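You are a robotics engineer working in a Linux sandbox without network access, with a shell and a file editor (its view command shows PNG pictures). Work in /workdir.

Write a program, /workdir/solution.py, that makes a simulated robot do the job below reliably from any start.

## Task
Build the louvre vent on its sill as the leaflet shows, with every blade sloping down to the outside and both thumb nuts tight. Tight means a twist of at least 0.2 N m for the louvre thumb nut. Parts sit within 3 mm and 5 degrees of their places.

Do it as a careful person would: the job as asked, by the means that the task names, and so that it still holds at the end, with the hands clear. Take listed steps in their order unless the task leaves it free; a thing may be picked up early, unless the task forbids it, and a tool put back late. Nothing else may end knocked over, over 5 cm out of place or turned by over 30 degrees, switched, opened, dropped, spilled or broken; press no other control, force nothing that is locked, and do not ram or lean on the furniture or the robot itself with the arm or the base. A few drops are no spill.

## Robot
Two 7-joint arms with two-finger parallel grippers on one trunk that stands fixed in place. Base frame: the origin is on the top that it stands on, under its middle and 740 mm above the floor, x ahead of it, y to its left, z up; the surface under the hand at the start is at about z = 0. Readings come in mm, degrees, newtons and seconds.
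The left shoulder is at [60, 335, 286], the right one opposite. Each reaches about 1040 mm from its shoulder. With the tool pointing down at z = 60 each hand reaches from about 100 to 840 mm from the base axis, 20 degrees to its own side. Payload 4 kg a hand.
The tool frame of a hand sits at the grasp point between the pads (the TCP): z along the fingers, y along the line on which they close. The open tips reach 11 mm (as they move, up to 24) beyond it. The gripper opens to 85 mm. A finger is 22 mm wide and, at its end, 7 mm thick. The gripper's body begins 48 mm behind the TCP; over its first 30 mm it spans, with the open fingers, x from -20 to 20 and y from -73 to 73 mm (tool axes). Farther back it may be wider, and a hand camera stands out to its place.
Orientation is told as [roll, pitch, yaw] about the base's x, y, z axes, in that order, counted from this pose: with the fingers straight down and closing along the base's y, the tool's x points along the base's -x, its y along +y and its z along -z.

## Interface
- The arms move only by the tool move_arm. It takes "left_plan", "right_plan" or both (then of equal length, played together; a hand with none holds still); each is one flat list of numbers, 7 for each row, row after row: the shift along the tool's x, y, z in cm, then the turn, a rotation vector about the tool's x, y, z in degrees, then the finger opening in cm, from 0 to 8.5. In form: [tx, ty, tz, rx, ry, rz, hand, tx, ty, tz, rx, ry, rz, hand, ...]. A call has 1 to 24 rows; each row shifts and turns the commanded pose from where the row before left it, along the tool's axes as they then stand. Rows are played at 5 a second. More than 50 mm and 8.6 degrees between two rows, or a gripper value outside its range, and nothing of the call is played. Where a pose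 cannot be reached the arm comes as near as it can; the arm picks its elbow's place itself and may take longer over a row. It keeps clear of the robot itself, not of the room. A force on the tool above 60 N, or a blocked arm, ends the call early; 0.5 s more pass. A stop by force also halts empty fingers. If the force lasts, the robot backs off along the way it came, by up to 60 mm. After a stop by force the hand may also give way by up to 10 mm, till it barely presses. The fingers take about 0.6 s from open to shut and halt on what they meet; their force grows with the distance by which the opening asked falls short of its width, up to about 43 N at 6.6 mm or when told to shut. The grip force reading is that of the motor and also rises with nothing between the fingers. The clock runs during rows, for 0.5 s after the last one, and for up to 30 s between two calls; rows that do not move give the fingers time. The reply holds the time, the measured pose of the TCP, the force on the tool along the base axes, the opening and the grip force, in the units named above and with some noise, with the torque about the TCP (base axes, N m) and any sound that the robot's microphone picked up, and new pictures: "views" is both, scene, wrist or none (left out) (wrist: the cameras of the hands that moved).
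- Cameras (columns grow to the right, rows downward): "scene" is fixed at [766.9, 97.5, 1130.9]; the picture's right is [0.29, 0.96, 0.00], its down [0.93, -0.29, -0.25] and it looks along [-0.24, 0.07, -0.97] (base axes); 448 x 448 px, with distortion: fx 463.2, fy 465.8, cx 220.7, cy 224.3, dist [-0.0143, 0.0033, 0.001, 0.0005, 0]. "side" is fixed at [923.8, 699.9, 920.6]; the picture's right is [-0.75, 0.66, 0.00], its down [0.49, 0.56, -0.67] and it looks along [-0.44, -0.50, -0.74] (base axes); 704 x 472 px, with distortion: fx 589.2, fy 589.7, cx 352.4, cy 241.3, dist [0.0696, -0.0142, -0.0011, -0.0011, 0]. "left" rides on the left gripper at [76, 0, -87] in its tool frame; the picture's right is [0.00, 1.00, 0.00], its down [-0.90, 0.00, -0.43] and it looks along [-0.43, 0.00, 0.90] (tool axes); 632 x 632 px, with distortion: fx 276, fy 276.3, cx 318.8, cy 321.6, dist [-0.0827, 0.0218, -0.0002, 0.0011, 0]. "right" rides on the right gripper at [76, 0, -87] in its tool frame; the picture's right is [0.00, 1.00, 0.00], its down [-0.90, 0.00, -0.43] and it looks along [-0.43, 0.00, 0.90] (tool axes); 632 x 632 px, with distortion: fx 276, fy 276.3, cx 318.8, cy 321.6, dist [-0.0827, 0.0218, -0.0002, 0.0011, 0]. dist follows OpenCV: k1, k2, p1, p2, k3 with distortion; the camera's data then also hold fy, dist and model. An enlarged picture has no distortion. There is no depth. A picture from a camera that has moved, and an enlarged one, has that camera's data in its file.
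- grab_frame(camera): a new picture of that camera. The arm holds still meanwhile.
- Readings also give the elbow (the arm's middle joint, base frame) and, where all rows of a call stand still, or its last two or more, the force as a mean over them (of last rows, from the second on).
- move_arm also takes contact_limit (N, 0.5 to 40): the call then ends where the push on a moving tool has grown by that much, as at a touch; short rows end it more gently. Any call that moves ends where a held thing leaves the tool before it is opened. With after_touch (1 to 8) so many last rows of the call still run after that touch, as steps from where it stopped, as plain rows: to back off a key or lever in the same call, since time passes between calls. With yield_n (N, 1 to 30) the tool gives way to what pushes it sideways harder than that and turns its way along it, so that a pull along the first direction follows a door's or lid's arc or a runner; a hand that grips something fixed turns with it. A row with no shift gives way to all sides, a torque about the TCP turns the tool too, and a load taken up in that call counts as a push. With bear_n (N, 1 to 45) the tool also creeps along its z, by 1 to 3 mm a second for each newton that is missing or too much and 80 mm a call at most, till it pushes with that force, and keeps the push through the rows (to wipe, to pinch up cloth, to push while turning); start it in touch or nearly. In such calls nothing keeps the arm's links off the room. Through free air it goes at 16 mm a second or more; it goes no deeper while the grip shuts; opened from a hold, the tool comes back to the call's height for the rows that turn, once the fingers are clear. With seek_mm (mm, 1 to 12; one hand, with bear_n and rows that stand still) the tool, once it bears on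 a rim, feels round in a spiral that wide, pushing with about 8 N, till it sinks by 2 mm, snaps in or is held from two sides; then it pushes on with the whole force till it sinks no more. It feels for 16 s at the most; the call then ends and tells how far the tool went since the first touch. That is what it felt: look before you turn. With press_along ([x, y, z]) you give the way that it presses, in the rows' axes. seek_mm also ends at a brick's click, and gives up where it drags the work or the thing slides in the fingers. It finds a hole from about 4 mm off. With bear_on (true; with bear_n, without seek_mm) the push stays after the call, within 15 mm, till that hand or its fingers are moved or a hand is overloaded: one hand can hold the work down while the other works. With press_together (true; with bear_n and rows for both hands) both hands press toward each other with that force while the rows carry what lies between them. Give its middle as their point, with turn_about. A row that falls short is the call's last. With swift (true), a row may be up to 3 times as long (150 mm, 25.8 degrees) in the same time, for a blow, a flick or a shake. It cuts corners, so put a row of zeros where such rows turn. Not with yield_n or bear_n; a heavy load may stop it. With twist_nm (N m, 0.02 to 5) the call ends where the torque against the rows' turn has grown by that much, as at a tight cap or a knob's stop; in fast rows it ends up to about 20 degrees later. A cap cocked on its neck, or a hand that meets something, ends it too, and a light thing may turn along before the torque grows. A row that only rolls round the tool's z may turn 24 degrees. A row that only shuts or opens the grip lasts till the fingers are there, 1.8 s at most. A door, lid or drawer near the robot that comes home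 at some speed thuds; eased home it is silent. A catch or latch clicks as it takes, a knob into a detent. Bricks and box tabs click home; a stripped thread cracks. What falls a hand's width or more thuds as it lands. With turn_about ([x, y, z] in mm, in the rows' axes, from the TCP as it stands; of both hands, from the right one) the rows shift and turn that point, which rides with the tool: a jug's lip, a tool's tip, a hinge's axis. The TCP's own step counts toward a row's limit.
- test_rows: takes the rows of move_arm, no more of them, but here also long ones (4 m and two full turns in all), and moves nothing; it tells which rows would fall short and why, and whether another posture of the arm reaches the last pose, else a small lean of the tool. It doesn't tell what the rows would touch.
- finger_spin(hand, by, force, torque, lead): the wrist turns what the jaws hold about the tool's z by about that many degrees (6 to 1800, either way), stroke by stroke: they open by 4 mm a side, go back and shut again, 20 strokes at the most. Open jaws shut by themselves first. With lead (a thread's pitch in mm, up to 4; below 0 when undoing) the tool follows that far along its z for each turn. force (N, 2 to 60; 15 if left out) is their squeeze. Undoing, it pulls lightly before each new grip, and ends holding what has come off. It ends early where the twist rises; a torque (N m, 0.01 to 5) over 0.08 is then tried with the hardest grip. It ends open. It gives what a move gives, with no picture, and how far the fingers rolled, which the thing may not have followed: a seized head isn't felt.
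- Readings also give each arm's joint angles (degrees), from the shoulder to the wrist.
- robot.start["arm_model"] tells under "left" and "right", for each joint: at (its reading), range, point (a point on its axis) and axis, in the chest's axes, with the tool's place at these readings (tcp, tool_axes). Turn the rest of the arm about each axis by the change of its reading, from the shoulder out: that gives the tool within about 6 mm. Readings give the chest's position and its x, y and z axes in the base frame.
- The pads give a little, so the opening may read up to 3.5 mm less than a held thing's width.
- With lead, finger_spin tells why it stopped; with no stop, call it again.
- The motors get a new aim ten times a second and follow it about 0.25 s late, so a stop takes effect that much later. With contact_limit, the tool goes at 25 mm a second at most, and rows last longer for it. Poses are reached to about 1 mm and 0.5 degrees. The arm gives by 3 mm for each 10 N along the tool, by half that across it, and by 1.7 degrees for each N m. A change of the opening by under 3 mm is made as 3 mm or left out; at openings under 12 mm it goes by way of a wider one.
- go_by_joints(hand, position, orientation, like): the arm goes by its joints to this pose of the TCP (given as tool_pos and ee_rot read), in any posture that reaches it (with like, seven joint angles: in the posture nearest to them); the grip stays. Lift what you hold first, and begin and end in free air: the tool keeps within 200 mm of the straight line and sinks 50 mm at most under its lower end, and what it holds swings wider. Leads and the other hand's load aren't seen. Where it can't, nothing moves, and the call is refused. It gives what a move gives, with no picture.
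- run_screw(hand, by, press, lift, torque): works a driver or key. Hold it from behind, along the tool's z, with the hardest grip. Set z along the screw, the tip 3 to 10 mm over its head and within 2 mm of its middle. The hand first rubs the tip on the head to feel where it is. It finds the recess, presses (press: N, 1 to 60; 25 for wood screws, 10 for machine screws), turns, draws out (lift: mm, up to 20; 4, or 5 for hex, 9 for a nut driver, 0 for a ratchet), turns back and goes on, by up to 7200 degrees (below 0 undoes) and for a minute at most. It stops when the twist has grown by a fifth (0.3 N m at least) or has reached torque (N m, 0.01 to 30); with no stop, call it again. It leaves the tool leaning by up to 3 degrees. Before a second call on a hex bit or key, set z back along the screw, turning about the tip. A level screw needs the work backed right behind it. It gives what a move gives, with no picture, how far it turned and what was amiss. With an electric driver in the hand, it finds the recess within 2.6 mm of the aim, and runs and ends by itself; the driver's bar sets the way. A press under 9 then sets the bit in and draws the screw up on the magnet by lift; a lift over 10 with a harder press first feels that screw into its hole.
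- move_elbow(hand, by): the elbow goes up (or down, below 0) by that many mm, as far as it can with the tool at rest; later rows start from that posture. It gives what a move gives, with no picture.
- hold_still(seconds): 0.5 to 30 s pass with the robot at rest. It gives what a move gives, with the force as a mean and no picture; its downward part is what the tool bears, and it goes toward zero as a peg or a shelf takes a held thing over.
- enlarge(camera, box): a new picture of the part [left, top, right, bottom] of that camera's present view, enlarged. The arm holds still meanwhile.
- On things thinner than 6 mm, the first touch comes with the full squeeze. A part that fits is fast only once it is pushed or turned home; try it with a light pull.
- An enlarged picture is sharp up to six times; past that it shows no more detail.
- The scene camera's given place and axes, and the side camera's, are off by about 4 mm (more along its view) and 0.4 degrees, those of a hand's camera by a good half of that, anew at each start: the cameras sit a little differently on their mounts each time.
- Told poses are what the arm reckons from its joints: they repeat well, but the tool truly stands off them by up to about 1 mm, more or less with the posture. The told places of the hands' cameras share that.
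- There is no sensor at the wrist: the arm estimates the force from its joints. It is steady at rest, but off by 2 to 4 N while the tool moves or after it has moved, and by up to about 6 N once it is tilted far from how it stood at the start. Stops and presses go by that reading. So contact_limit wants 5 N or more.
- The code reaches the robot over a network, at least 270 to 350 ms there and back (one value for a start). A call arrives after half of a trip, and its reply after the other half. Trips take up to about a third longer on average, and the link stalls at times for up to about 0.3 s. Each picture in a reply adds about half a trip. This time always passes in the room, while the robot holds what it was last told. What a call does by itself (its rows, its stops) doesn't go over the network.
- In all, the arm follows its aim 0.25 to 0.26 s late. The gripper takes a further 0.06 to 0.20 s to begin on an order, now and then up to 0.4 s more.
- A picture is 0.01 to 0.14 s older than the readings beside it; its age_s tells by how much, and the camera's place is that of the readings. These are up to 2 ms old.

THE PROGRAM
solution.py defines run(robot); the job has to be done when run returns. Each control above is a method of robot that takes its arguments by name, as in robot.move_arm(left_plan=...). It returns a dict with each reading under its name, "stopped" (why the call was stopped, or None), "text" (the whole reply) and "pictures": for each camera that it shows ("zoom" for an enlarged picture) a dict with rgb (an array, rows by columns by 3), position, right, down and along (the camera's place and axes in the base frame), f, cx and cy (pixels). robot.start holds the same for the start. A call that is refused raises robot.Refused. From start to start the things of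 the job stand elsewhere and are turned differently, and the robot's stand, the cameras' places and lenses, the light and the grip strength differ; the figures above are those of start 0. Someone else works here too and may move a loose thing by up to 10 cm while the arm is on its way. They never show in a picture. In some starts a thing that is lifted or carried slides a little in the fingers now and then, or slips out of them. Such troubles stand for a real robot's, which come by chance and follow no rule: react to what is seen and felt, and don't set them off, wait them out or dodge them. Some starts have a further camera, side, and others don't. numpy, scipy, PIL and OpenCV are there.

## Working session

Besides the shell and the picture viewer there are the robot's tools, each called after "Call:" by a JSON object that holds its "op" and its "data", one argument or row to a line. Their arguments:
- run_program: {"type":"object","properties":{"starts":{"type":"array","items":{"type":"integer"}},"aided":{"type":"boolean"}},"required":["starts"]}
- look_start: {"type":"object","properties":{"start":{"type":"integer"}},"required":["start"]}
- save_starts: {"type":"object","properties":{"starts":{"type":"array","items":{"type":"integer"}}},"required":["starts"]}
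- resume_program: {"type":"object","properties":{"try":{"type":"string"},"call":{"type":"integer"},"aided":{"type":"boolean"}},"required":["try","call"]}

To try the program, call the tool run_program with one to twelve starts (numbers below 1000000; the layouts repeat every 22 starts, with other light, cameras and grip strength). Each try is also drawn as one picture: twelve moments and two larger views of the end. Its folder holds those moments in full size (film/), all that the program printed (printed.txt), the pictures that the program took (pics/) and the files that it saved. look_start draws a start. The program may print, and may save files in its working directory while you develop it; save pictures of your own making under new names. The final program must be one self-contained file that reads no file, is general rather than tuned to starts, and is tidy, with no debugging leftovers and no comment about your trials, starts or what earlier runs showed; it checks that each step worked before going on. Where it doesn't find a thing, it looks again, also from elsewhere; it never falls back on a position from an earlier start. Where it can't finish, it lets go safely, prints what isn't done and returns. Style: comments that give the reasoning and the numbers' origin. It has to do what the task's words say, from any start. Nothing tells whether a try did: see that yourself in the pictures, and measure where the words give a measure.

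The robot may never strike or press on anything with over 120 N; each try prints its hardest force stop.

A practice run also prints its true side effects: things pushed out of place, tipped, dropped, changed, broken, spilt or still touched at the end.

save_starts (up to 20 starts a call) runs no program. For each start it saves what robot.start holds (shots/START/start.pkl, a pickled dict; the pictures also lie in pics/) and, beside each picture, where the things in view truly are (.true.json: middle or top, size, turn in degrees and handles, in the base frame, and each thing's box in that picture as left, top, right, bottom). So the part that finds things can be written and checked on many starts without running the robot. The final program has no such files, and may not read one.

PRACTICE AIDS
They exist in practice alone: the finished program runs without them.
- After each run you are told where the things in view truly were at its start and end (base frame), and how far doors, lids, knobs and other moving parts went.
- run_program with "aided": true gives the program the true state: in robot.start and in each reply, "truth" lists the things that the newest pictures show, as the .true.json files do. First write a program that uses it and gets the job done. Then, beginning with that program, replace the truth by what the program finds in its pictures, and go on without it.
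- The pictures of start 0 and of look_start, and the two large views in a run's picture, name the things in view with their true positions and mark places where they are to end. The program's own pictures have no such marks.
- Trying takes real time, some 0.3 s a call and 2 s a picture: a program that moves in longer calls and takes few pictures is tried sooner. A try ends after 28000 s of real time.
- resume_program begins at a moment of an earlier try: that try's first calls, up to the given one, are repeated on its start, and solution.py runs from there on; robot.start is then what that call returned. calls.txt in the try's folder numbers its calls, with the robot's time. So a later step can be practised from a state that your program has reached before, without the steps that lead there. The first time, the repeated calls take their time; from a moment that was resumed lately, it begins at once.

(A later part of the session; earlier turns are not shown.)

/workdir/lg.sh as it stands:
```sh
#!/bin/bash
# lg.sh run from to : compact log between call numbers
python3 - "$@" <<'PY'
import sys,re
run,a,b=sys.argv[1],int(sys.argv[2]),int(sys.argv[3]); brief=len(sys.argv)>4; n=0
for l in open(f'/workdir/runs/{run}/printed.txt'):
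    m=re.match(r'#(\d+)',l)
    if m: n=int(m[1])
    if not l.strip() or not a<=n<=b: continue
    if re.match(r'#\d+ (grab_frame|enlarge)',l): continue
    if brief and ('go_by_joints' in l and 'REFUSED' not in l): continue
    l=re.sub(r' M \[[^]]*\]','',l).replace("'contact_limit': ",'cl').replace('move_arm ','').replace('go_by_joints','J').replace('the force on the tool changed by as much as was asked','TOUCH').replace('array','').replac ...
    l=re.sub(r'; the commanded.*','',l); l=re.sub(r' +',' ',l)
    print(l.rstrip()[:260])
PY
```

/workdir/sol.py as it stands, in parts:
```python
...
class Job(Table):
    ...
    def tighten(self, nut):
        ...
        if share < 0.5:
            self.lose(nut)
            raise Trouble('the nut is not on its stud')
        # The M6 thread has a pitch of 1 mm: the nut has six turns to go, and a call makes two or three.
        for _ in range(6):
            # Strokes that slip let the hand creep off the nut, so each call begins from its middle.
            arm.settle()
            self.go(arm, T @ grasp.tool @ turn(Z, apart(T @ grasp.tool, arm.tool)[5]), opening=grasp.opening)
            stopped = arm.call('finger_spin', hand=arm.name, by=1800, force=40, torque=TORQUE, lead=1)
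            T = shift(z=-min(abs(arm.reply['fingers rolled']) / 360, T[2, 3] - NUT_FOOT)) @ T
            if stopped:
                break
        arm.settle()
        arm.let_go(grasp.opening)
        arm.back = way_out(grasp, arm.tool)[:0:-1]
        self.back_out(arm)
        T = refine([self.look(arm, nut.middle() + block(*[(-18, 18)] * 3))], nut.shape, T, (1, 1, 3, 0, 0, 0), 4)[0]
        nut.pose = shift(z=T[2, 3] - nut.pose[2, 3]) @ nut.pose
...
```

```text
                                                                                                                                                                                                                                                                                                                                                                                                                                                                                                                                                                                                                                                                                                                                                                                                                                                                                                                                                                                                                                                                                                                                                                                                                                                                                                                                                                                                                                                                                                                                                                                                                                                                                                                                                                                                                                                                                                                                                                                                         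                                                                                                                                                                                                                                           
[312] blade: it has slid in the fingers
[316] blade: it has slid in the fingers
[326] setback: the blade did not get to its place
[415] setback: it slipped out of the right hand
[490] setback: the nut stands 0 mm over the head; the turning ended so: None
[538] The louvre vent is built and both nuts are tight. wall 3574 cpu 74 MB 254

start 665: the program ran to its end; ended at 1839 s after 470 calls; force stops 0; side effects: none; picture: runs/027_start665/film.png
truly, at the start (base frame, mm): blade holder middle [627.0, -102.0, 20.0], turned 135.0 degrees; blade holder middle [331.0, 157.0, 20.0], turned 130.0 degrees; louvre blade middle [480.0, 12.0, 31.0], turned 121.0 degrees; blade holder middle [660.0, -152.0, 20.0], turned 135.0 degrees; blade holder middle [311.0, 213.0, 20.0], turned 117.0 degrees; louvre blade middle [450.0, -6.0, 31.0], turned 121.0 degrees; blade holder middle [555.0, -185.0, 20.0], turned 145.0 degrees; blade holder middle [188.0, 70.0, 20.0], turned 138.0 degrees; louvre blade middle [420.0, -24.0, 31.0], turned 121.0 degrees; blade holder middle [493.0, -260.0, 20.0], turned 141.0 degrees; blade holder middle [145.0, 111.0, 20.0], turned 133.0 degrees; louvre blade middle [390.0, -42.0, 31.0], turned 121.0 degrees; louvre head middle [68.0, 180.0, 6.0], turned -139.0 degrees; jamb channel middle [533.0, -360.0, 80.0], turned 121.0 degrees; jamb channel middle [139.0, -72.0, 80.0], turned -49.0 degrees; louvre thumb nut middle [653.0, -252.0, 8.0], turned 116.0 degrees
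truly, at the end (base frame, mm): blade holder middle [415.0, -202.0, 40.0], turned 135.0 degrees; blade holder middle [265.0, -51.0, 80.0], turned 135.0 degrees; louvre blade middle [339.0, -127.0, 161.0], turned 135.0 degrees; blade holder middle [414.0, -202.0, 80.0], turned 135.0 degrees; blade holder middle [265.0, -51.0, 40.0], turned 135.0 degrees; louvre blade middle [339.0, -126.0, 121.0], turned 135.0 degrees; blade holder middle [414.0, -202.0, 120.0], turned 135.0 degrees; blade holder middle [265.0, -51.0, 160.0], turned 135.0 degrees; louvre blade middle [339.0, -126.0, 81.0], turned 135.0 degrees; blade holder middle [414.0, -202.0, 160.0], turned 135.0 degrees; blade holder middle [265.0, -51.0, 120.0], turned 135.0 degrees; louvre blade middle [339.0, -126.0, 41.0], turned 135.0 degrees; louvre head middle [339.0, -126.0, 179.0], turned -45.0 degrees; jamb channel middle [416.0, -203.0, 100.0], turned 135.0 degrees; jamb channel middle [263.0, -50.0, 100.0], turned -45.0 degrees; louvre thumb nut middle [260.0, -47.0, 193.0], turned 135.0 degrees
                                                                                                                                                                                                                                                                                                                                                                                                                                                                                                                                                                                                                                                                                                                                                                                                                                                                                                                                                                                                                                                                                                                                                                                                                                                                                                                                                                      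                                                                                                                                                                                                                                                                                                                                                                                                                                                                                                                                                                                                                                                                                                                                                                                                                                                                                                                                                                                                                                                                
[69] REFUSED
[142] REFUSED
[143] REFUSED
[357] channel: it does not slide on
[467] The louvre vent is built and both nuts are tight. wall 2244 cpu 66 MB 256

start 667: the program ran to its end; ended at 1470 s after 450 calls; force stops 0; side effects: lv holder l0 on the floor; picture: runs/027_start667/film.png
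truly, at the start (base frame, mm): blade holder middle [247.0, -159.0, 20.0], turned 47.0 degrees; blade holder middle [479.0, 93.0, 20.0], turned 46.0 degrees; louvre blade middle [384.0, -38.0, 31.0], turned 63.0 degrees; blade holder middle [214.0, -247.0, 20.0], turned 27.0 degrees; blade holder middle [569.0, 142.0, 20.0], turned 29.0 degrees; louvre blade middle [352.0, -22.0, 31.0], turned 63.0 degrees; blade holder middle [168.0, -109.0, 20.0], turned 71.0 degrees; blade holder middle [417.0, 126.0, 20.0], turned 52.0 degrees; louvre blade middle [321.0, -7.0, 31.0], turned 63.0 degrees; blade holder middle [64.0, -196.0, 20.0], turned 45.0 degrees; blade holder middle [462.0, 177.0, 20.0], turned 38.0 degrees; louvre blade middle [290.0, 9.0, 31.0], turned 63.0 degrees; louvre head middle [499.0, 322.0, 6.0], turned 147.0 degrees; jamb channel middle [54.0, -95.0, 80.0], turned 37.0 degrees; jamb channel middle [391.0, 253.0, 80.0], turned -115.0 degrees; louvre thumb nut middle [144.0, -275.0, 8.0], turned 17.0 degrees
truly, at the end (base frame, mm): blade holder middle [714.0, -577.0, -724.0], turned -51.0 degrees; blade holder middle [301.0, 159.0, 160.0], turned 45.0 degrees; louvre blade middle [384.0, -38.0, 31.0], turned 63.0 degrees; blade holder middle [150.0, 9.0, 40.0], turned 45.0 degrees; blade holder middle [301.0, 160.0, 40.0], turned 45.0 degrees; louvre blade middle [225.0, 84.0, 121.0], turned 45.0 degrees; blade holder middle [150.0, 9.0, 80.0], turned 45.0 degrees; blade holder middle [301.0, 160.0, 80.0], turned 45.0 degrees; louvre blade middle [226.0, 85.0, 81.0], turned 45.0 degrees; blade holder middle [150.0, 10.0, 120.0], turned 45.0 degrees; blade holder middle [301.0, 160.0, 120.0], turned 45.0 degrees; louvre blade middle [225.0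, 84.0, 41.0], turned 45.0 degrees; louvre head middle [499.0, 322.0, 6.0], turned 147.0 degrees; jamb channel middle [54.0, -95.0, 80.0], turned 37.0 degrees; jamb channel middle [391.0, 253.0, 80.0], turned -115.0 degrees; louvre thumb nut middle [144.0, -275.0, 8.0], turned 17.0 degrees
                                                                                                                                                                                                                                                                                                                                                                                                                                                                                                                                                                                                                                                                                                                                                                                                                                                                                                                                                                                                                                                                                                                                                                                                                                                                                                                                                                                                                                                                                                                                                                                                                                                                                                                           
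[129] setback: it slipped out of the right hand
[328] setback: no black holder is to be found
[370] setback: no black holder is to be found
[410] setback: no black holder is to be found
[449] setback: no black holder is to be found
[449] setback: no black holder is to be found
[449] setback: no black holder is to be found
[449] setback: no black holder is to be found
[449] TRACE Traceback (most recent call last):
  File "solution.py", line 2327, in run
    job.build()
    ~~~~~~~~~^^
  File "solution.py", line 2284, in build
    self.carry_on()
    ~~~~~~~~~~~~~^^
  File "solution.py", line 2292, in carry_on
    raise Trouble('too many tries')
<run_path>.Trouble: too many tries

[449] Stopped: too many tries.
[450] Not done: black holder 4, blade 4, channel, channel, head, nut, nut, tightening the nuts. wall 1315 cpu 161 MB 258

start 668: the program ran to its end; ended at 1869 s after 485 calls; force stops 0; side effects: none; picture: runs/027_start668/film.png
truly, at the start (base frame, mm): blade holder middle [619.0, -121.0, 20.0], turned 124.0 degrees; blade holder middle [334.0, 118.0, 20.0], turned 140.0 degrees; louvre blade middle [467.0, 53.0, 31.0], turned 140.0 degrees; blade holder middle [656.0, -168.0, 20.0], turned 113.0 degrees; blade holder middle [318.0, 193.0, 20.0], turned 129.0 degrees; louvre blade middle [444.0, 26.0, 31.0], turned 140.0 degrees; blade holder middle [550.0, -179.0, 20.0], turned 142.0 degrees; blade holder middle [222.0, 26.0, 20.0], turned 138.0 degrees; louvre blade middle [422.0, 0.0, 31.0], turned 140.0 degrees; blade holder middle [530.0, -266.0, 20.0], turned 170.0 degrees; blade holder middle [224.0, 120.0, 20.0], turned 152.0 degrees; louvre blade middle [399.0, -27.0, 31.0], turned 140.0 degrees; louvre head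 middle [123.0, 157.0, 6.0], turned -127.0 degrees; jamb channel middle [361.0, -324.0, 80.0], turned 134.0 degrees; jamb channel middle [136.0, -100.0, 80.0], turned -48.0 degrees; louvre thumb nut middle [703.0, -232.0, 8.0], turned 105.0 degrees
truly, at the end (base frame, mm): blade holder middle [414.0, -202.0, 120.0], turned 135.0 degrees; blade holder middle [264.0, -52.0, 160.0], turned 135.0 degrees; louvre blade middle [339.0, -127.0, 161.0], turned 135.0 degrees; blade holder middle [414.0, -202.0, 40.0], turned 135.0 degrees; blade holder middle [264.0, -52.0, 120.0], turned 135.0 degrees; louvre blade middle [339.0, -127.0, 121.0], turned 135.0 degrees; blade holder middle [414.0, -202.0, 80.0], turned 135.0 degrees; blade holder middle [264.0, -52.0, 80.0], turned 135.0 degrees; louvre blade middle [339.0, -127.0, 81.0], turned 135.0 degrees; blade holder middle [414.0, -202.0, 160.0], turned 135.0 degrees; blade holder middle [264.0, -52.0, 40.0], turned 135.0 degrees; louvre blade middle [339.0, -127.0, 41.0], turned 135.0 degrees; louvre head middle [339.0, -127.0, 179.0], turned -45.0 degrees; jamb channel middle [415.0, -204.0, 100.0], turned 135.0 degrees; jamb channel middle [263.0, -50.0, 100.0], turned -45.0 degrees; louvre thumb nut middle [260.0, -48.0, 193.0], turned -177.0 degrees
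                                                                                                                                                                                                                                                                                                                                                                                                                                                                                                                                                                                                                                                                                                                                                                                                                                                                                                                                                                                                                                                                                                                                                                                                                                                                                                                                                                                                                                                                                                                                                                                                                                                                                                                                                                                                                                                                                                                                                                                                                                                                                                                                                                                                                                                                                                                                                                                                                                                   
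[209] setback: a black holder is not where it was
[377] REFUSED
[484] The louvre vent is built and both nuts are tight. wall 2167 cpu 82 MB 258

start 669: the program ran to its end; ended at 2001 s after 483 calls; force stops 0; side effects: none; picture: runs/027_start669/film.png
truly, at the start (base frame, mm): blade holder middle [577.0, -55.0, 20.0], turned 111.0 degrees; blade holder middle [344.0, 140.0, 20.0], turned 130.0 degrees; louvre blade middle [460.0, 59.0, 31.0], turned 142.0 degrees; blade holder middle [623.0, -134.0, 20.0], turned 102.0 degrees; blade holder middle [289.0, 178.0, 20.0], turned 118.0 degrees; louvre blade middle [439.0, 32.0, 31.0], turned 142.0 degrees; blade holder middle [472.0, -271.0, 20.0], turned 158.0 degrees; blade holder middle [184.0, 72.0, 20.0], turned 128.0 degrees; louvre blade middle [417.0, 4.0, 31.0], turned 142.0 degrees; blade holder middle [535.0, -110.0, 20.0], turned 143.0 degrees; blade holder middle [229.0, 139.0, 20.0], turned 159.0 degrees; louvre blade middle [396.0, -23.0, 31.0], turned 142.0 degrees; louvre head middle [170.0, 201.0, 6.0], turned -144.0 degrees; jamb channel middle [563.0, -309.0, 80.0], turned 170.0 degrees; jamb channel middle [115.0, -77.0, 80.0], turned -77.0 degrees; louvre thumb nut middle [703.0, -221.0, 8.0], turned 163.0 degrees
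truly, at the end (base frame, mm): blade holder middle [415.0, -202.0, 120.0], turned 135.0 degrees; blade holder middle [265.0, -52.0, 40.0], turned 135.0 degrees; louvre blade middle [339.0, -127.0, 161.0], turned 135.0 degrees; blade holder middle [415.0, -202.0, 40.0], turned 135.0 degrees; blade holder middle [265.0, -52.0, 80.0], turned 135.0 degrees; louvre blade middle [340.0, -128.0, 121.0], turned 135.0 degrees; blade holder middle [414.0, -203.0, 160.0], turned 135.0 degrees; blade holder middle [265.0, -52.0, 160.0], turned 135.0 degrees; louvre blade middle [340.0, -127.0, 81.0], turned 135.0 degrees; blade holder middle [415.0, -202.0, 80.0], turned 135.0 degrees; blade holder middle [265.0, -52.0, 120.0], turned 135.0 degrees; louvre blade middle [340.0, -128.0, 41.0], turned 135.0 degrees; louvre head middle [341.0, -127.0, 179.0], turned -45.0 degrees; jamb channel middle [416.0, -204.0, 100.0], turned 135.0 degrees; jamb channel middle [264.0, -50.0, 100.0], turned -45.0 degrees; louvre thumb nut middle [261.0, -48.0, 193.0], turned -94.0 degrees
                                                                                                                                                                                                                                                                                                                                                                                                                                                                                                                                                                                                                                                                                                                                                                                                                                                                                                                                                                                                                                                                                                                                                                                                                                                                                                                                                                      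                                                                                                                                                                                                                                                                                                                                                                                                                                                                                                                                                                                                                                                                                                                                                                                                                                                                                                                                                                                                                                                                                                                                
[70] REFUSED
[482] The louvre vent is built and both nuts are tight. wall 2746 cpu 72 MB 258

start 670: the program ran to its end; ended at 1859 s after 491 calls; force stops 0; side effects: none; picture: runs/027_start670/film.png
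truly, at the start (base frame, mm): blade holder middle [615.0, -109.0, 20.0], turned 150.0 degrees; blade holder middle [363.0, 177.0, 20.0], turned 141.0 degrees; louvre blade middle [469.0, 14.0, 31.0], turned 145.0 degrees; blade holder middle [665.0, -194.0, 20.0], turned 138.0 degrees; blade holder middle [301.0, 197.0, 20.0], turned 133.0 degrees; louvre blade middle [449.0, -15.0, 31.0], turned 145.0 degrees; blade holder middle [495.0, -259.0, 20.0], turned 132.0 degrees; blade holder middle [321.0, 84.0, 20.0], turned 139.0 degrees; louvre blade middle [429.0, -44.0, 31.0], turned 145.0 degrees; blade holder middle [564.0, -168.0, 20.0], turned 142.0 degrees; blade holder middle [263.0, 145.0, 20.0], turned 121.0 degrees; louvre blade middle [409.0, -72.0, 31.0], turned 145.0 degrees; louvre head middle [159.0, 223.0, 6.0], turned -138.0 degrees; jamb channel middle [529.0, -322.0, 80.0], turned 161.0 degrees; jamb channel middle [193.0, 60.0, 80.0], turned -10.0 degrees; louvre thumb nut middle [707.0, -247.0, 8.0], turned 115.0 degrees
truly, at the end (base frame, mm): blade holder middle [414.0, -203.0, 120.0], turned 135.0 degrees; blade holder middle [264.0, -52.0, 40.0], turned 135.0 degrees; louvre blade middle [339.0, -127.0, 161.0], turned 135.0 degrees; blade holder middle [414.0, -203.0, 40.0], turned 135.0 degrees; blade holder middle [264.0, -52.0, 120.0], turned 135.0 degrees; louvre blade middle [339.0, -127.0, 121.0], turned 135.0 degrees; blade holder middle [415.0, -203.0, 160.0], turned 135.0 degrees; blade holder middle [264.0, -52.0, 80.0], turned 135.0 degrees; louvre blade middle [339.0, -128.0, 81.0], turned 135.0 degrees; blade holder middle [414.0, -203.0, 80.0], turned 135.0 degrees; blade holder middle [264.0, -52.0, 160.0], turned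 135.0 degrees; louvre blade middle [339.0, -127.0, 41.0], turned 135.0 degrees; louvre head middle [340.0, -128.0, 179.0], turned -45.0 degrees; jamb channel middle [416.0, -204.0, 100.0], turned 135.0 degrees; jamb channel middle [263.0, -51.0, 100.0], turned -45.0 degrees; louvre thumb nut middle [419.0, -206.0, 193.0], turned 161.0 degrees
                                                                                                                                                                                                                                                                                                                                                                                                                                                                                                                                                                                                                                                                                                                                                                                                                                                                                                                                                                                                                                                                                                                                                                                                                                                                                                                                                                                                                                                                                                                                                                                                                                                                                                                                                                                                                                                                                                                                                                                                                                                                                                                                      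                                                                                                                                                                                                                                                                                                                                                                             
[491] The louvre vent is built and both nuts are tight. wall 2187 cpu 71 MB 259

start 672: the program ran to its end; ended at 5570 s after 684 calls; force stops 0; side effects: none; picture: runs/027_start672/film.png
truly, at the start (base frame, mm): blade holder middle [532.0, -23.0, 20.0], turned 126.0 degrees; blade holder middle [576.0, 374.0, 20.0], turned 103.0 degrees; louvre blade middle [566.0, 195.0, 31.0], turned 93.0 degrees; blade holder middle [566.0, -90.0, 20.0], turned 96.0 degrees; blade holder middle [527.0, 452.0, 20.0], turned 94.0 degrees; louvre blade middle [531.0, 193.0, 31.0], turned 93.0 degrees; blade holder middle [343.0, -14.0, 20.0], turned 112.0 degrees; blade holder middle [467.0, 347.0, 20.0], turned 94.0 degrees; louvre blade middle [496.0, 192.0, 31.0], turned 93.0 degrees; blade holder middle [438.0, -18.0, 20.0], turned 124.0 degrees; blade holder middle [418.0, 472.0, 20.0], turned 81.0 degrees; louvre blade middle [461.0, 190.0, 31.0], turned 93.0 degrees; louvre head middle [363.0, 578.0, 6.0], turned 174.0 degrees; jamb channel middle [367.0, -95.0, 80.0], turned 76.0 degrees; jamb channel middle [314.0, 431.0, 80.0], turned -95.0 degrees; louvre thumb nut middle [544.0, -176.0, 8.0], turned 82.0 degrees
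truly, at the end (base frame, mm): blade holder middle [349.0, 64.0, 80.0], turned 90.0 degrees; blade holder middle [350.0, 277.0, 40.0], turned 90.0 degrees; louvre blade middle [349.0, 171.0, 161.0], turned 90.0 degrees; blade holder middle [350.0, 64.0, 40.0], turned 90.0 degrees; blade holder middle [350.0, 277.0, 80.0], turned 90.0 degrees; louvre blade middle [349.0, 170.0, 121.0], turned -90.0 degrees; blade holder middle [349.0, 64.0, 160.0], turned 90.0 degrees; blade holder middle [350.0, 277.0, 120.0], turned 90.0 degrees; louvre blade middle [349.0, 171.0, 81.0], turned 90.0 degrees; blade holder middle [349.0, 64.0, 120.0], turned 90.0 degrees; blade holder middle [350.0, 277.0, 160.0], turned 90.0 degrees; louvre blade middle [349.0, 171.0, 41.0], turned -90.0 degrees; louvre head middle [350.0, 170.0, 179.0], turned -90.0 degrees; jamb channel middle [350.0, 278.0, 100.0], turned -90.0 degrees; jamb channel middle [349.0, 62.0, 100.0], turned 90.0 degrees; louvre thumb nut middle [349.0, 58.0, 193.0], turned 108.0 degrees
                                                                                                                                                                                                                                                                                                                                                                                                                                                                                                                                                                                                                                                                                                                                                                                                                                                                                                                                                                                                                                                                                                                                                                                                                                                                                  
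[112] REFUSED
[264] blade: it does not go between the holders
[276] blade: it does not go between the holders
[288] setback: the blade did not get to its place
[512] setback: the nut stands 1 mm over the head; the turning ended so: None
[531] setback: the nut stands 1 mm over the head; the turning ended so: None
[561] setback: the nut stands 1 mm over the head; the turning ended so: None
[581] setback: the nut stands 1 mm over the head; the turning ended so: None
[601] setback: the nut stands 1 mm over the head; the turning ended so: None
[621] setback: the nut stands 1 mm over the head; the turning ended so: None
[641] setback: the nut stands 1 mm over the head; the turning ended so: None
[661] setback: the nut stands 1 mm over the head; the turning ended so: None
[681] setback: the nut stands 1 mm over the head; the turning ended so: None
[681] TRACE Traceback (most recent call last):
  File "solution.py", line 2327, in run
    job.build()
    ~~~~~~~~~^^
  File "solution.py", line 2284, in build
    self.carry_on()
    ~~~~~~~~~~~~~^^
  File "solution.py", line 2292, in carry_on
    raise Trouble('too many tries')
<run_path>.Trouble: too many tries

[681] Stopped: too many tries.
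[683] Not done: tightening the nuts. wall 10290 cpu 112 MB 256

start 673: the program ran to its end; ended at 1859 s after 486 calls; force stops 0; side effects: none; picture: runs/027_start673/film.png
truly, at the start (base frame, mm): blade holder middle [628.0, -129.0, 20.0], turned 128.0 degrees; blade holder middle [418.0, 105.0, 20.0], turned 114.0 degrees; louvre blade middle [505.0, -19.0, 31.0], turned 117.0 degrees; blade holder middle [677.0, -171.0, 20.0], turned 135.0 degrees; blade holder middle [305.0, 182.0, 20.0], turned 151.0 degrees; louvre blade middle [474.0, -35.0, 31.0], turned 117.0 degrees; blade holder middle [521.0, -297.0, 20.0], turned 168.0 degrees; blade holder middle [190.0, 36.0, 20.0], turned 111.0 degrees; louvre blade middle [443.0, -50.0, 31.0], turned 117.0 degrees; blade holder middle [573.0, -172.0, 20.0], turned 112.0 degrees; blade holder middle [282.0, 59.0, 20.0], turned 102.0 degrees; louvre blade middle [411.0, -66.0, 31.0], turned 117.0 degrees; louvre head middle [154.0, 212.0, 6.0], turned -141.0 degrees; jamb channel middle [511.0, -380.0, 80.0], turned 144.0 degrees; jamb channel middle [161.0, -40.0, 80.0], turned -73.0 degrees; louvre thumb nut middle [732.0, -298.0, 8.0], turned 99.0 degrees
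truly, at the end (base frame, mm): blade holder middle [414.0, -203.0, 120.0], turned 135.0 degrees; blade holder middle [264.0, -52.0, 80.0], turned 135.0 degrees; louvre blade middle [339.0, -127.0, 161.0], turned 135.0 degrees; blade holder middle [414.0, -203.0, 40.0], turned 135.0 degrees; blade holder middle [264.0, -52.0, 40.0], turned 135.0 degrees; louvre blade middle [339.0, -128.0, 121.0], turned 135.0 degrees; blade holder middle [414.0, -203.0, 160.0], turned 135.0 degrees; blade holder middle [264.0, -52.0, 120.0], turned 135.0 degrees; louvre blade middle [339.0, -128.0, 81.0], turned 135.0 degrees; blade holder middle [415.0, -203.0, 80.0], turned 135.0 degrees; blade holder middle [264.0, -52.0, 160.0], turned 135.0 degrees; louvre blade middle [339.0, -128.0, 41.0], turned 135.0 degrees; louvre head middle [339.0, -128.0, 179.0], turned -45.0 degrees; jamb channel middle [262.0, -51.0, 100.0], turned -45.0 degrees; jamb channel middle [416.0, -204.0, 100.0], turned 135.0 degrees; louvre thumb nut middle [418.0, -206.0, 193.0], turned 120.0 degrees
                                                                                                                                                                                                                                                                                                                                                                                                                                                                                                                                                                                                                                                                                                                                                                                                                                                                                                                                                                                                                                                                                                                                                                                                                                                                                                                                                                     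                                                                                                                                                                                                                                                                                                                                                                                                                                                                                                                                                                                                                                                                                                                                                                                                                                                                                                                                                                                                                                                                   
[69] REFUSED
[71] REFUSED
[261] setback: a grey holder is not where it was
[484] The louvre vent is built and both nuts are tight. wall 2198 cpu 89 MB 256
```

```bash
cd /workdir; ./lg.sh 027_start667 112 135 | cut -c1-230; echo; ./lg.sh 027_start662 338 392 | cut -c1-230
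```

```text
 held grey holder [0.98,0.99,0.98,0.98,0.98] [ 0.4 0.19 -1.01 -0.04 -0.03 0.07]
#113 379s right {cl14} [299.4,159.8,234.1] [0.1,30.1,-134.9] F [-0.4,-1.3,1.0] gap 39.9 31.2
#114 385s right {cl8} [299.5,159.6,198.5] [0.1,30.1,-134.9] F [0.9,-0.8,1.2] gap 39.9 31.3
#115 390s right {cl20} [299.1,159.3,97.5] [0.0,30.1,-134.9] F [0.1,-1.7,0.9] gap 39.9 31.4
#116 392s right {cl8} [299.0,159.7,93.0] [0.1,30.2,-134.9] F [-0.6,-2.1,5.8] gap 39.9 31.4
 at seat [-0.29 0.31 0.8 -0.11 -0.21 0.06]
#117 393s right {} [298.8,159.4,92.8] [0.1,30.1,-134.9] F [-0.1,-1.3,0.9] gap 56.3 0.0
#118 395s right {cl14} [298.1,159.6,123.2] [0.1,30.1,-134.9] F [1.3,-2.5,-0.1] gap 56.3 0.0
#119 401s right {cl14} [298.2,159.2,256.7] [0.0,30.1,-134.9] F [0.9,-1.1,-2.2] gap 56.3 0.0
 frame 0.93 [ 0.03 0.52 0.39 -0.01 0.01 -0. ]
 seated grey holder 0.58 0.97 [-0.08 0.29 1.28 -0.26 -0.31 -0.35]
=== fitted 4 at call 120
 PLAN ('black holder',-1,1) black holder True right 0.3 lean 30.0 30.0 [ 244.72 -159.58 20. ]
#121 407s J right {'dq': 4} [337.0,-59.7,315.3] [3.8,17.1,136.0] F [-1.9,-0.8,1.8] gap 56.3 0.0
#122 411s J right {'dq': 0} [246.0,-158.1,265.8] [0.2,29.9,47.8] F [0.1,0.6,2.7] gap 56.3 0.0
 locate black holder 0.68 0.94 [ 1.37 -0.1 -0. 0. 0. -0.43]
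#124 419s right {cl14} [248.2,-158.7,88.6] [-0.1,30.0,47.3] F [-1.1,-0.8,3.6] gap 56.3 0.1
 locate black holder 0.74 0.91 [ 0.48 -0.25 -0. 0. -0. 0.19]
#126 423s right {cl14} [248.5,-157.9,32.9] [-0.2,30.0,47.4] F [-0.4,-1.3,4.3] gap 56.3 0.0
#127 424s right {} [248.5,-157.7,33.2] [-0.1,29.9,47.4] F [-0.4,-1.4,4.5] gap 39.9 31.2
#128 430s right {cl14} [248.7,-157.5,165.9] [-0.1,29.9,47.3] F [-0.7,0.3,2.4] gap 29.7 0.0 stopped in row 5 (right hand): the held thing left the tool
#129 432s right {} [248.9,-157.3,165.9] [-0.1,29.9,47.4] F [-1.2,0.4,2.1] gap 56.0 0.1 heard: thud
setback: it slipped out of the right hand
=== fitted 4 at call 129
#130 436s right {cl14} [248.7,-158.2,266.3] [-0.1,29.8,47.4] F [0.7,0.1,2.0] gap 56.0 0.1
#131 443s J right {'dq': 5} [251.5,-194.8,319.7] [8.2,-17.5,158.0] F [-0.6,1.1,0.6] gap 56.0 0.0
#132 450s J right {'dq': 0} [246.2,-221.7,293.1] [-0.1,7.8,-90.0] F [1.3,0.4,2.7] gap 56.0 0.0
#134 460s J right {'dq': 1} [311.3,-207.5,288.3] [14.0,-16.2,89.0] F [0.7,-0.5,1.6] gap 56.0 0.1

 held blade [0.95,0.89] [-0.01 -0.07 0.42 0. -0.41 0.22]
#339 1036s left {cl8} [330.4,-136.8,185.9] [-35.5,0.5,134.8] F [-0.1,-5.9,5.1] gap 4.3 30.9
 at seat [ 0.33 0.3 -0.05 0.47 0.52 0.07]
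#340 1037s left {} [330.9,-136.3,183.8] [-35.2,1.0,134.5] F [0.3,-3.9,1.7] gap 20.8 0.2
#341 1039s left {cl14} [318.7,-148.3,208.3] [-35.1,1.0,134.5] F [0.2,-1.7,0.0] gap 20.8 0.1
#342 1042s left {cl14} [319.0,-148.2,265.9] [-35.1,1.1,134.6] F [0.8,-2.2,0.2] gap 20.8 0.1
 frame 0.82 [ 0.48 -0.49 -0.67 -0.03 0.03 -0.04]
 seated blade 0.42 0.98 [-0.97 0.2 0.21 0.48 0.07 -0.04]
=== fitted 12 at call 343
 PLAN ('channel',1,0) channel True right 0.33 lean 0.0 0.0 [ 487.77 -256.52 80. ]
#344 1047s J left {'dq': 2} [494.6,418.4,336.9] [-9.9,-14.4,158.6] F [-1.2,-3.9,0.0] gap 20.8 0.1
#345 1052s J left {'dq': 11} [116.6,655.2,379.6] [0.0,-0.1,179.7] F [-0.4,-1.2,2.4] gap 20.8 0.0
#346 1060s J right {'dq': 2} [489.8,-258.7,385.1] [0.2,0.2,126.4] F [1.1,-0.8,-2.3] gap 56.4 0.0
 locate channel 0.5 0.87 [-0.17 -0.24 0. 0. -0. -0.31]
#348 1068s right {cl14} [490.2,-258.9,207.1] [0.0,0.1,126.1] F [-0.5,-1.9,-0.4] gap 61.2 0.0
 locate channel 0.62 0.99 [ 0.73 0.19 0. 0. 0. -0.11]
#350 1072s right {cl14} [490.8,-258.9,152.2] [0.0,-0.2,125.8] F [-1.0,0.4,-1.5] gap 61.2 0.0
#351 1074s right {} [490.9,-258.9,152.4] [-0.1,-0.2,125.8] F [-0.9,0.4,-1.5] gap 45.1 33.5
#352 1076s right {cl14} [490.2,-258.9,199.4] [-0.2,-0.1,125.8] F [0.2,0.4,-2.6] gap 36.8 0.2 stopped in row 2 (right hand): the held thing left the tool
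#353 1078s right {} [490.3,-258.9,199.5] [-0.2,-0.2,125.8] F [0.2,0.3,-2.9] gap 60.8 0.0
setback: it slipped out of the right hand
=== fitted 12 at call 353
#354 1086s right {cl14} [490.5,-258.8,385.9] [-0.2,-0.1,125.8] F [-1.3,-1.0,-2.2] gap 60.8 0.1
#355 1090s J right {'dq': 3} [424.1,-256.0,293.7] [0.1,8.0,-179.9] F [0.1,-0.6,-1.2] gap 60.8 0.1
#357 1099s J right {'dq': 2} [486.6,-145.6,277.3] [-24.1,-6.5,-0.6] F [-1.5,-0.1,-2.8] gap 60.8 0.1
#359 1106s J right {'dq': 2} [466.4,-246.3,265.5] [-0.8,-4.9,-156.3] F [-0.8,-1.8,-2.6] gap 60.8 0.0
#360 1114s J right {'dq': 2} [467.0,-324.5,291.0] [7.4,-19.2,44.2] F [-1.7,-0.3,-2.3] gap 60.8 0.0
#362 1121s J right {'dq': 6} [434.1,-311.3,286.2] [-11.0,14.3,178.7] F [0.1,0.5,-2.9] gap 60.8 0.1
#363 1129s J right {'dq': 3} [403.5,-300.4,283.6] [19.7,-11.7,-45.9] F [0.0,-1.2,-1.3] gap 60.8 0.1
 hunt channel [(0.16,[522.0,-227.0,80.0]),(0.3,[572.0,-198.0,16.0]),(0.3,[572.0,-197.0,16.0]),(0.62,[569.0,-193.0,23.0])]
#365 1147s J right {'dq': 0} [506.1,-193.4,285.9] [0.0,8.0,-179.9] F [-1.0,0.0,-3.1] gap 60.8 0.1
#367 1157s J right {'dq': 0} [501.7,-193.0,284.4] [0.1,-19.8,-0.2] F [-0.6,0.3,-1.8] gap 60.8 0.0
#369 1164s J right {'dq': 1} [504.6,-143.7,280.5] [14.2,-16.2,-91.1] F [0.3,0.3,-2.0] gap 60.8 0.0
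#371 1172s J right {'dq': 1} [504.5,-241.6,280.5] [-14.0,-16.0,90.9] F [-0.8,0.5,-2.4] gap 60.8 0.1
 identify channel [0.03,0.16,0.11,0.61,0.24,0.17] 0.79 [ 569.41 -193.09 22.5 ] [-0.59 0.81 0. ] [-0.81 -0.59 0. ]
=== fitted 12 at call 372
 PLAN ('channel',1,0) channel True left 0.29 lean 0.0 0.0 [113.51 -1.65 80. ]
#373 1197s J right {'dq': 12} [116.6,-655.0,379.8] [0.1,0.1,-180.0] F [-0.2,0.6,-2.5] gap 60.8 0.0
#374 1202s J left {'dq': 1} [391.4,327.3,381.8] [0.0,-0.1,142.4] F [-0.9,-2.2,-0.5] gap 20.8 0.1
#375 1206s J left {'dq': 9} [112.5,1.7,384.7] [-0.3,-0.1,104.9] F [0.6,-1.8,0.2] gap 20.8 0.0
 locate channel 0.61 0.91 [-0.54 0.07 -0. 0. -0. 0.36]
#377 1214s left {cl14} [112.9,0.9,207.4] [0.1,-0.1,105.2] F [0.0,-1.1,1.0] gap 60.8 0.0
 locate channel 0.69 0.96 [ 0.26 -0.63 -0. 0. 0. 0.11]
#379 1218s left {cl14} [114.2,1.0,151.9] [0.1,0.0,105.7] F [-0.7,-2.8,1.6] gap 60.8 0.0
#380 1220s left {} [113.4,1.4,152.3] [0.0,0.1,105.7] F [-0.4,-3.0,1.1] gap 45.1 33.5
#381 1230s left {cl14} [114.2,2.6,385.5] [0.1,0.1,105.7] F [1.1,-2.5,-1.3] gap 45.1 33.5
#382 1232s J left {'dq': 1} [235.3,-23.8,385.1] [0.2,-0.1,135.0] F [-1.9,-0.1,-0.5] gap 45.1 33.3
 frame 0.93 [-0.46 -0.59 -0.71 -0.1 -0.02 -0.06]
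 held channel [0.84,0.84,0.86,0.73,0.76] [ 0.14 0.45 -0.62 0.29 -0.14 0.02]
#385 1243s left {cl14} [237.4,-23.3,172.5] [-0.1,0.3,134.9] F [-1.7,-3.0,-0.7] gap 45.1 33.2
#386 1247s left {cl10} [263.0,-48.8,172.7] [0.4,-0.1,134.9] F [-3.0,2.2,-1.0] gap 45.1 33.8
#387 1249s left {cl8} [262.9,-48.8,172.4] [0.4,0.0,134.9] F [-2.3,0.5,0.6] gap 45.1 33.5 stopped in row 3 (left hand): TOUCH
 at seat [ 0.64 -0.71 0.92 -0.21 0.11 -0.05]
#388 1250s left {} [264.3,-50.6,172.3] [0.4,0.0,134.9] F [1.2,-1.6,-0.4] gap 61.2 0.0
#389 1252s left {cl14} [265.5,-51.9,202.9] [0.4,0.0,134.9] F [-2.3,-2.2,1.4] gap 61.2 0.1
#390 1255s left {cl14} [265.9,-51.5,253.2] [0.4,0.0,134.9] F [-2.2,-2.7,0.1] gap 61.2 0.0
 frame 0.91 [-0.79 -0.43 -0.93 -0.05 -0.03 -0.04]
 seated channel 0.52 0.85 [-1.38 -2.72 1.49 -0.92 0.75 0.21]
=== fitted 13 at call 391
setback: no way to fit a channel
=== fitted 13 at call 391
=== fitted 13 at call 391
setback: no way to fit a channel
=== fitted 13 at call 391
=== fitted 13 at call 391
setback: no way to fit a channel
=== fitted 13 at call 391
=== fitted 13 at call 391
setback: no way to fit a channel
=== fitted 13 at call 391
=== fitted 13 at call 391
setback: no way to fit a channel
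=== fitted 13 at call 391
=== fitted 13 at call 391
setback: no way to fit a channel
=== fitted 13 at call 391
=== fitted 13 at call 391
setback: no way to fit a channel
=== fitted 13 at call 391
TRACE Traceback (most recent call last):
 File "solution.py",line 2327,in run
 job.build()
 ~~~~~~~~~^^
 File "solution.py",line 2284,in build
 self.carry_on()
 ~~~~~~~~~~~~~^^
 File "solution.py",line 2292,in carry_on
 raise Trouble('too many tries')
<run_path>.Trouble: too many tries
Stopped: too many tries.
#392 1265s J left {'dq': 1} [442.1,392.5,320.4] [-0.2,-0.1,157.4] F [0.1,-2.1,1.3] gap 61.2 0.1
```

```bash
cd /workdir && for r in runs/027_*; do echo $r; grep -E 'finger_spin|tightened' $r/printed.txt | sed -E "s/ F \[[^]]*\] M \[[^]]*\]//; s/\{[^}]*\}//; s/finger_spin//; s/fingers rolled//; s/stopped: the twist at the wrist rose to the torque asked for/TORQUE/" | cut -c1-200 | head -34; done
```

```text
runs/027_start661
#537 1844s  left  [259.2, -48.0, 216.2] [0.4, 0.0, -105.1] gap 40.0 0.0 : 960.0 | strokes: 6
#539 1906s  left  [259.1, -48.4, 215.7] [0.4, 0.0, -105.2] gap 39.2 0.1 : 720.0 | strokes: 5
#541 1959s  left  [259.6, -48.0, 213.7] [0.1, -0.2, 46.7] gap 39.2 0.1 : 373.0 | strokes: 5 | TORQUE
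    tightened 185.62
#552 2047s  right  [418.0, -206.6, 216.6] [-1.0, -0.2, 34.6] gap 39.2 0.1 : 820.0 | strokes: 6
#554 2110s  right  [418.7, -206.2, 213.6] [-0.9, -0.2, 34.5] gap 39.2 0.0 : 720.0 | strokes: 5
#556 2167s  right  [418.4, -207.1, 212.8] [-0.6, 0.0, 117.5] gap 39.2 0.0 : 502.0 | strokes: 5 | TORQUE
    tightened 184.12
#567 2208s  left  [260.5, -47.7, 213.7] [0.0, -0.3, -169.5] gap 39.2 0.0 : 1.0 | strokes: 2 | TORQUE
    tightened 185.56
runs/027_start662
runs/027_start664
#476 1568s  left  [260.6, -47.2, 217.2] [-0.4, -0.2, -105.2] gap 39.7 0.1 : 960.0 | strokes: 6
#478 1630s  left  [260.3, -47.6, 215.4] [0.0, -0.2, -105.6] gap 39.7 0.0 : 720.0 | strokes: 5
#480 1699s  left  [260.3, -47.0, 214.5] [0.2, -0.5, -67.9] gap 39.7 0.0 : 492.0 | strokes: 7
#482 1765s  left  [260.4, -48.3, 214.6] [-0.1, -0.4, -101.4] gap 39.7 0.1 : 571.0 | strokes: 5
#484 1833s  left  [259.6, -47.1, 215.1] [0.2, -0.5, 15.2] gap 39.7 0.1 : 417.0 | strokes: 6
#486 1901s  left  [259.3, -46.5, 213.1] [-0.1, -0.1, -14.1] gap 39.7 0.0 : 362.0 | strokes: 8
    tightened 185.47
#496 1986s  left  [259.6, -48.0, 216.2] [0.3, -0.1, -114.2] gap 39.7 0.0 : 600.0 | strokes: 7
#498 2050s  left  [260.0, -47.7, 214.9] [0.0, 0.1, -103.5] gap 40.0 0.1 : 531.0 | strokes: 6
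#500 2124s  left  [260.7, -47.9, 213.4] [-0.3, -0.1, 124.7] gap 40.3 0.0 : 305.0 | strokes: 7
#502 2166s  left  [260.3, -46.9, 213.6] [0.3, -0.2, 59.2] gap 39.7 0.0 : 243.0 | strokes: 5 | TORQUE
    tightened 185.53
#513 2254s  right  [418.8, -205.7, 216.2] [-0.5, -0.5, 34.9] gap 39.7 0.0 : 820.0 | strokes: 6
#515 2316s  right  [418.9, -206.7, 214.9] [-0.2, -0.4, 35.0] gap 39.7 0.0 : 720.0 | strokes: 5
#517 2374s  right  [418.6, -206.7, 213.5] [-0.4, -0.5, 112.6] gap 39.7 0.1 : 502.0 | strokes: 5 | TORQUE
    tightened 184.5
#528 2468s  left  [260.1, -47.0, 215.2] [0.0, -0.3, 1.5] gap 40.3 0.1 : 478.0 | strokes: 8
#530 2542s  left  [260.3, -47.2, 214.1] [-0.1, 0.7, -0.3] gap 39.7 0.0 : 529.0 | strokes: 7
#532 2556s  left  [259.3, -47.7, 212.8] [0.2, 0.3, -5.3] gap 39.7 0.0 : 1.0 | strokes: 2 | TORQUE
    tightened 185.55
runs/027_start665
#429 1424s  left  [260.0, -47.1, 216.4] [0.5, -0.3, -105.4] gap 40.8 0.0 : 960.0 | strokes: 6
#431 1486s  left  [259.7, -47.0, 213.3] [0.7, 0.1, -95.5] gap 40.8 0.1 : 710.0 | strokes: 5
#433 1550s  left  [260.2, -48.2, 213.5] [0.1, -0.4, -113.1] gap 40.8 0.1 : 600.0 | strokes: 6
#435 1574s  left  [259.3, -48.9, 213.7] [0.3, 0.1, 57.1] gap 40.3 0.0 : 2.0 | strokes: 2 | TORQUE
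    tightened 185.14
#446 1663s  right  [418.9, -205.6, 217.6] [-0.3, -0.7, 34.9] gap 39.1 0.0 : 820.0 | strokes: 6
#448 1725s  right  [419.2, -205.5, 214.1] [-0.2, -0.4, 34.5] gap 39.1 0.1 : 720.0 | strokes: 5
#450 1782s  right  [418.6, -205.7, 214.7] [-0.2, -0.2, 114.1] gap 39.6 0.1 : 502.0 | strokes: 5 | TORQUE
    tightened 184.75
#461 1824s  left  [261.0, -47.6, 213.5] [0.2, 0.0, 176.5] gap 40.3 0.0 : 17.0 | strokes: 2 | TORQUE
    tightened 185.17
runs/027_start667
runs/027_start668
#447 1487s  left  [260.7, -47.9, 216.5] [0.4, 0.1, -105.7] gap 39.2 0.1 : 960.0 | strokes: 6
#449 1550s  left  [259.8, -48.0, 215.7] [0.6, 0.2, -95.6] gap 39.2 0.2 : 710.0 | strokes: 5
#451 1602s  left  [260.1, -47.7, 212.4] [0.1, 0.4, 53.0] gap 39.2 0.1 : 373.0 | strokes: 5 | TORQUE
    tightened 185.03
#462 1692s  right  [418.2, -205.8, 217.2] [-0.2, -0.4, 35.0] gap 40.7 0.1 : 820.0 | strokes: 6
#464 1754s  right  [418.4, -206.2, 215.4] [0.8, 0.4, 34.7] gap 40.7 0.0 : 720.0 | strokes: 5
#466 1811s  right  [418.3, -206.3, 214.3] [0.2, 0.2, 91.7] gap 40.3 0.1 : 508.0 | strokes: 5 | TORQUE
    tightened 185.64
#478 1855s  left  [259.8, -48.0, 213.9] [-0.1, 0.0, 77.3] gap 40.3 0.2 : 22.0 | strokes: 2 | TORQUE
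    tightened 185.0
runs/027_start669
#440 1409s  left  [260.0, -47.3, 216.9] [0.2, -0.5, -105.3] gap 39.2 0.1 : 960.0 | strokes: 6
#442 1472s  left  [260.0, -47.4, 214.7] [0.2, -0.2, -105.4] gap 39.2 0.0 : 720.0 | strokes: 5
#444 1539s  left  [259.8, -47.4, 213.2] [-0.1, -0.4, -68.6] gap 39.6 0.0 : 493.0 | strokes: 7
#446 1616s  left  [260.1, -47.8, 213.4] [0.1, 0.1, 107.9] gap 39.6 0.0 : 338.0 | strokes: 9
#448 1656s  left  [261.2, -48.1, 213.3] [-0.4, -0.2, -17.3] gap 39.6 0.0 : 154.0 | strokes: 6 | TORQUE
    tightened 184.95
#459 1743s  right  [418.1, -205.9, 216.3] [-0.4, -0.4, 35.0] gap 40.4 0.0 : 820.0 | strokes: 6
#461 1805s  right  [418.6, -206.8, 215.7] [0.3, -0.3, 35.2] gap 39.6 0.0 : 720.0 | strokes: 5
#463 1862s  right  [418.3, -205.8, 213.7] [0.4, 0.5, 114.2] gap 39.6 0.1 : 502.0 | strokes: 5 | TORQUE
    tightened 184.69
#474 1975s  left  [261.2, -47.9, 214.1] [-0.2, 0.4, 11.0] gap 39.6 0.1 : 791.0 | strokes: 7
#476 1988s  left  [260.7, -48.3, 213.0] [-0.2, -0.3, 6.4] gap 39.6 0.1 : 1.0 | strokes: 2 | TORQUE
    tightened 185.05
runs/027_start670
#453 1480s  left  [260.0, -47.9, 217.4] [-0.2, -0.8, -105.1] gap 40.8 0.0 : 960.0 | strokes: 6
#455 1542s  left  [259.9, -48.0, 215.6] [-0.4, -0.2, -105.0] gap 40.8 0.0 : 720.0 | strokes: 5
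#457 1595s  left  [260.0, -47.6, 213.5] [-0.4, 0.1, 40.6] gap 40.5 0.0 : 373.0 | strokes: 5 | TORQUE
    tightened 185.57
#469 1684s  right  [418.0, -205.8, 217.2] [-0.7, -0.3, 35.0] gap 40.8 0.0 : 820.0 | strokes: 6
#471 1747s  right  [418.4, -205.6, 214.5] [-0.6, 0.2, 34.7] gap 40.8 0.1 : 720.0 | strokes: 5
#473 1804s  right  [418.4, -206.7, 213.2] [-0.6, 0.0, 114.3] gap 40.5 0.1 : 501.0 | strokes: 5 | TORQUE
    tightened 184.71
#485 1845s  left  [260.3, -48.1, 213.6] [-0.1, -0.4, 156.5] gap 40.5 0.1 : 2.0 | strokes: 2 | TORQUE
    tightened 185.52
runs/027_start672
#498 1629s  left  [349.1, 282.0, 218.0] [-0.1, 0.8, 9.9] gap 40.3 0.0 : 800.0 | strokes: 5
#500 1692s  left  [350.3, 281.6, 214.1] [0.3, 0.3, 9.9] gap 39.6 0.0 : 720.0 | strokes: 5
#502 1756s  left  [350.7, 281.4, 213.1] [0.2, 0.7, 9.9] gap 39.6 0.0 : 720.0 | strokes: 5
#504 1818s  left  [349.7, 281.0, 212.3] [-0.7, 0.0, 9.8] gap 40.0 0.2 : 541.0 | strokes: 5
#506 1884s  left  [350.9, 283.1, 212.4] [0.0, 0.0, -175.9] gap 40.3 0.1 : 367.0 | strokes: 6
#508 1948s  left  [351.0, 282.4, 212.5] [-0.1, 0.1, 14.5] gap 40.0 0.1 : 710.0 | strokes: 5
    tightened 185.98
#517 2025s  left  [351.1, 282.5, 212.7] [-0.5, 0.2, 10.3] gap 40.0 0.0 : 680.0 | strokes: 5
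#519 2101s  left  [350.3, 282.9, 212.4] [-0.2, 0.0, 105.4] gap 40.7 0.1 : 685.0 | strokes: 6
#521 2176s  left  [350.7, 282.8, 212.8] [-0.2, -0.9, 16.7] gap 40.7 0.0 : 810.0 | strokes: 6
#523 2249s  left  [349.9, 282.1, 211.9] [0.0, -0.5, 18.7] gap 40.3 0.1 : 720.0 | strokes: 5
#525 2323s  left  [350.2, 282.5, 212.1] [-0.3, 0.1, 9.8] gap 40.0 0.0 : 730.0 | strokes: 5
#527 2401s  left  [350.7, 282.2, 211.8] [0.0, 0.2, 131.7] gap 40.3 0.0 : 659.0 | strokes: 6
    tightened 186.2
#536 2484s  left  [350.6, 282.7, 213.5] [-0.5, 0.0, 11.8] gap 40.3 0.1 : 860.0 | strokes: 6
#538 2533s  left  [349.5, 282.2, 212.5] [-0.3, -0.3, 97.6] gap 39.6 0.0 : 334.0 | strokes: 4 | TORQUE
    tightened 186.0
#547 2611s  left  [349.9, 57.9, 216.3] [0.4, -0.1, -90.2] gap 40.7 0.1 : 900.0 | strokes: 6
#549 2673s  left  [350.1, 58.9, 215.1] [0.1, -0.1, -90.4] gap 40.3 0.2 : 720.0 | strokes: 5
#551 2742s  left  [350.1, 58.3, 215.7] [-0.3, -0.6, -90.4] gap 40.0 0.1 : 720.0 | strokes: 5
#553 2813s  left  [349.6, 57.5, 216.0] [0.1, -0.4, -90.0] gap 41.1 0.0 : 720.0 | strokes: 5
#555 2886s  left  [348.9, 58.2, 214.7] [0.2, -0.4, -89.0] gap 41.1 0.0 : 720.0 | strokes: 5
#557 2956s  left  [349.1, 58.6, 215.6] [0.6, 0.4, -88.1] gap 40.7 0.0 : 720.0 | strokes: 5
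    tightened 185.76
#567 3042s  left  [349.5, 58.9, 216.0] [0.1, -0.2, -88.9] gap 40.7 0.2 : 780.0 | strokes: 5
#569 3112s  left  [350.0, 57.7, 216.6] [-0.3, -0.7, -88.0] gap 40.3 0.0 : 720.0 | strokes: 5
#571 3183s  left  [349.5, 57.5, 215.8] [0.0, -0.2, -87.4] gap 39.6 0.1 : 720.0 | strokes: 5
#573 3256s  left  [349.4, 56.6, 215.6] [0.3, -0.4, -87.6] gap 39.6 0.0 : 720.0 | strokes: 5
#575 3332s  left  [349.5, 58.5, 215.3] [-0.1, -0.9, 25.0] gap 39.6 0.0 : 608.0 | strokes: 6
#577 3394s  left  [349.6, 57.6, 215.8] [0.0, -0.2, -85.0] gap 40.0 0.0 : 650.0 | strokes: 5
    tightened 185.96
#587 3475s  left  [349.5, 58.3, 216.2] [0.3, -0.7, 22.4] gap 40.7 0.1 : 489.0 | strokes: 7
#589 3537s  left  [349.5, 58.1, 215.9] [-0.1, -0.8, -87.1] gap 40.0 0.1 : 650.0 | strokes: 5
#591 3605s  left  [349.9, 58.5, 215.2] [-0.5, -0.8, 24.4] gap 40.3 0.0 : 488.0 | strokes: 5
runs/027_start673
#448 1484s  left  [260.5, -48.3, 216.8] [0.6, 0.3, -105.4] gap 39.2 0.1 : 960.0 | strokes: 6
#450 1546s  left  [259.6, -48.5, 213.8] [0.6, 0.3, -105.5] gap 39.2 0.0 : 720.0 | strokes: 5
#452 1599s  left  [259.6, -48.1, 213.5] [0.1, 0.4, 55.4] gap 39.2 0.0 : 363.0 | strokes: 5 | TORQUE
    tightened 184.64
#463 1687s  right  [418.2, -205.9, 217.3] [0.1, 0.1, 33.9] gap 39.2 0.1 : 820.0 | strokes: 6
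#465 1749s  right  [418.6, -206.4, 216.2] [0.0, 0.2, 33.9] gap 39.2 0.0 : 720.0 | strokes: 5
#467 1806s  right  [418.5, -206.5, 213.1] [0.0, 0.6, 103.3] gap 39.2 0.2 : 501.0 | strokes: 5 | TORQUE
    tightened 184.31
#478 1846s  left  [260.0, -48.3, 213.6] [0.0, -0.2, 110.6] gap 40.4 0.0 : 21.0 | strokes: 2 | TORQUE
    tightened 184.47
```

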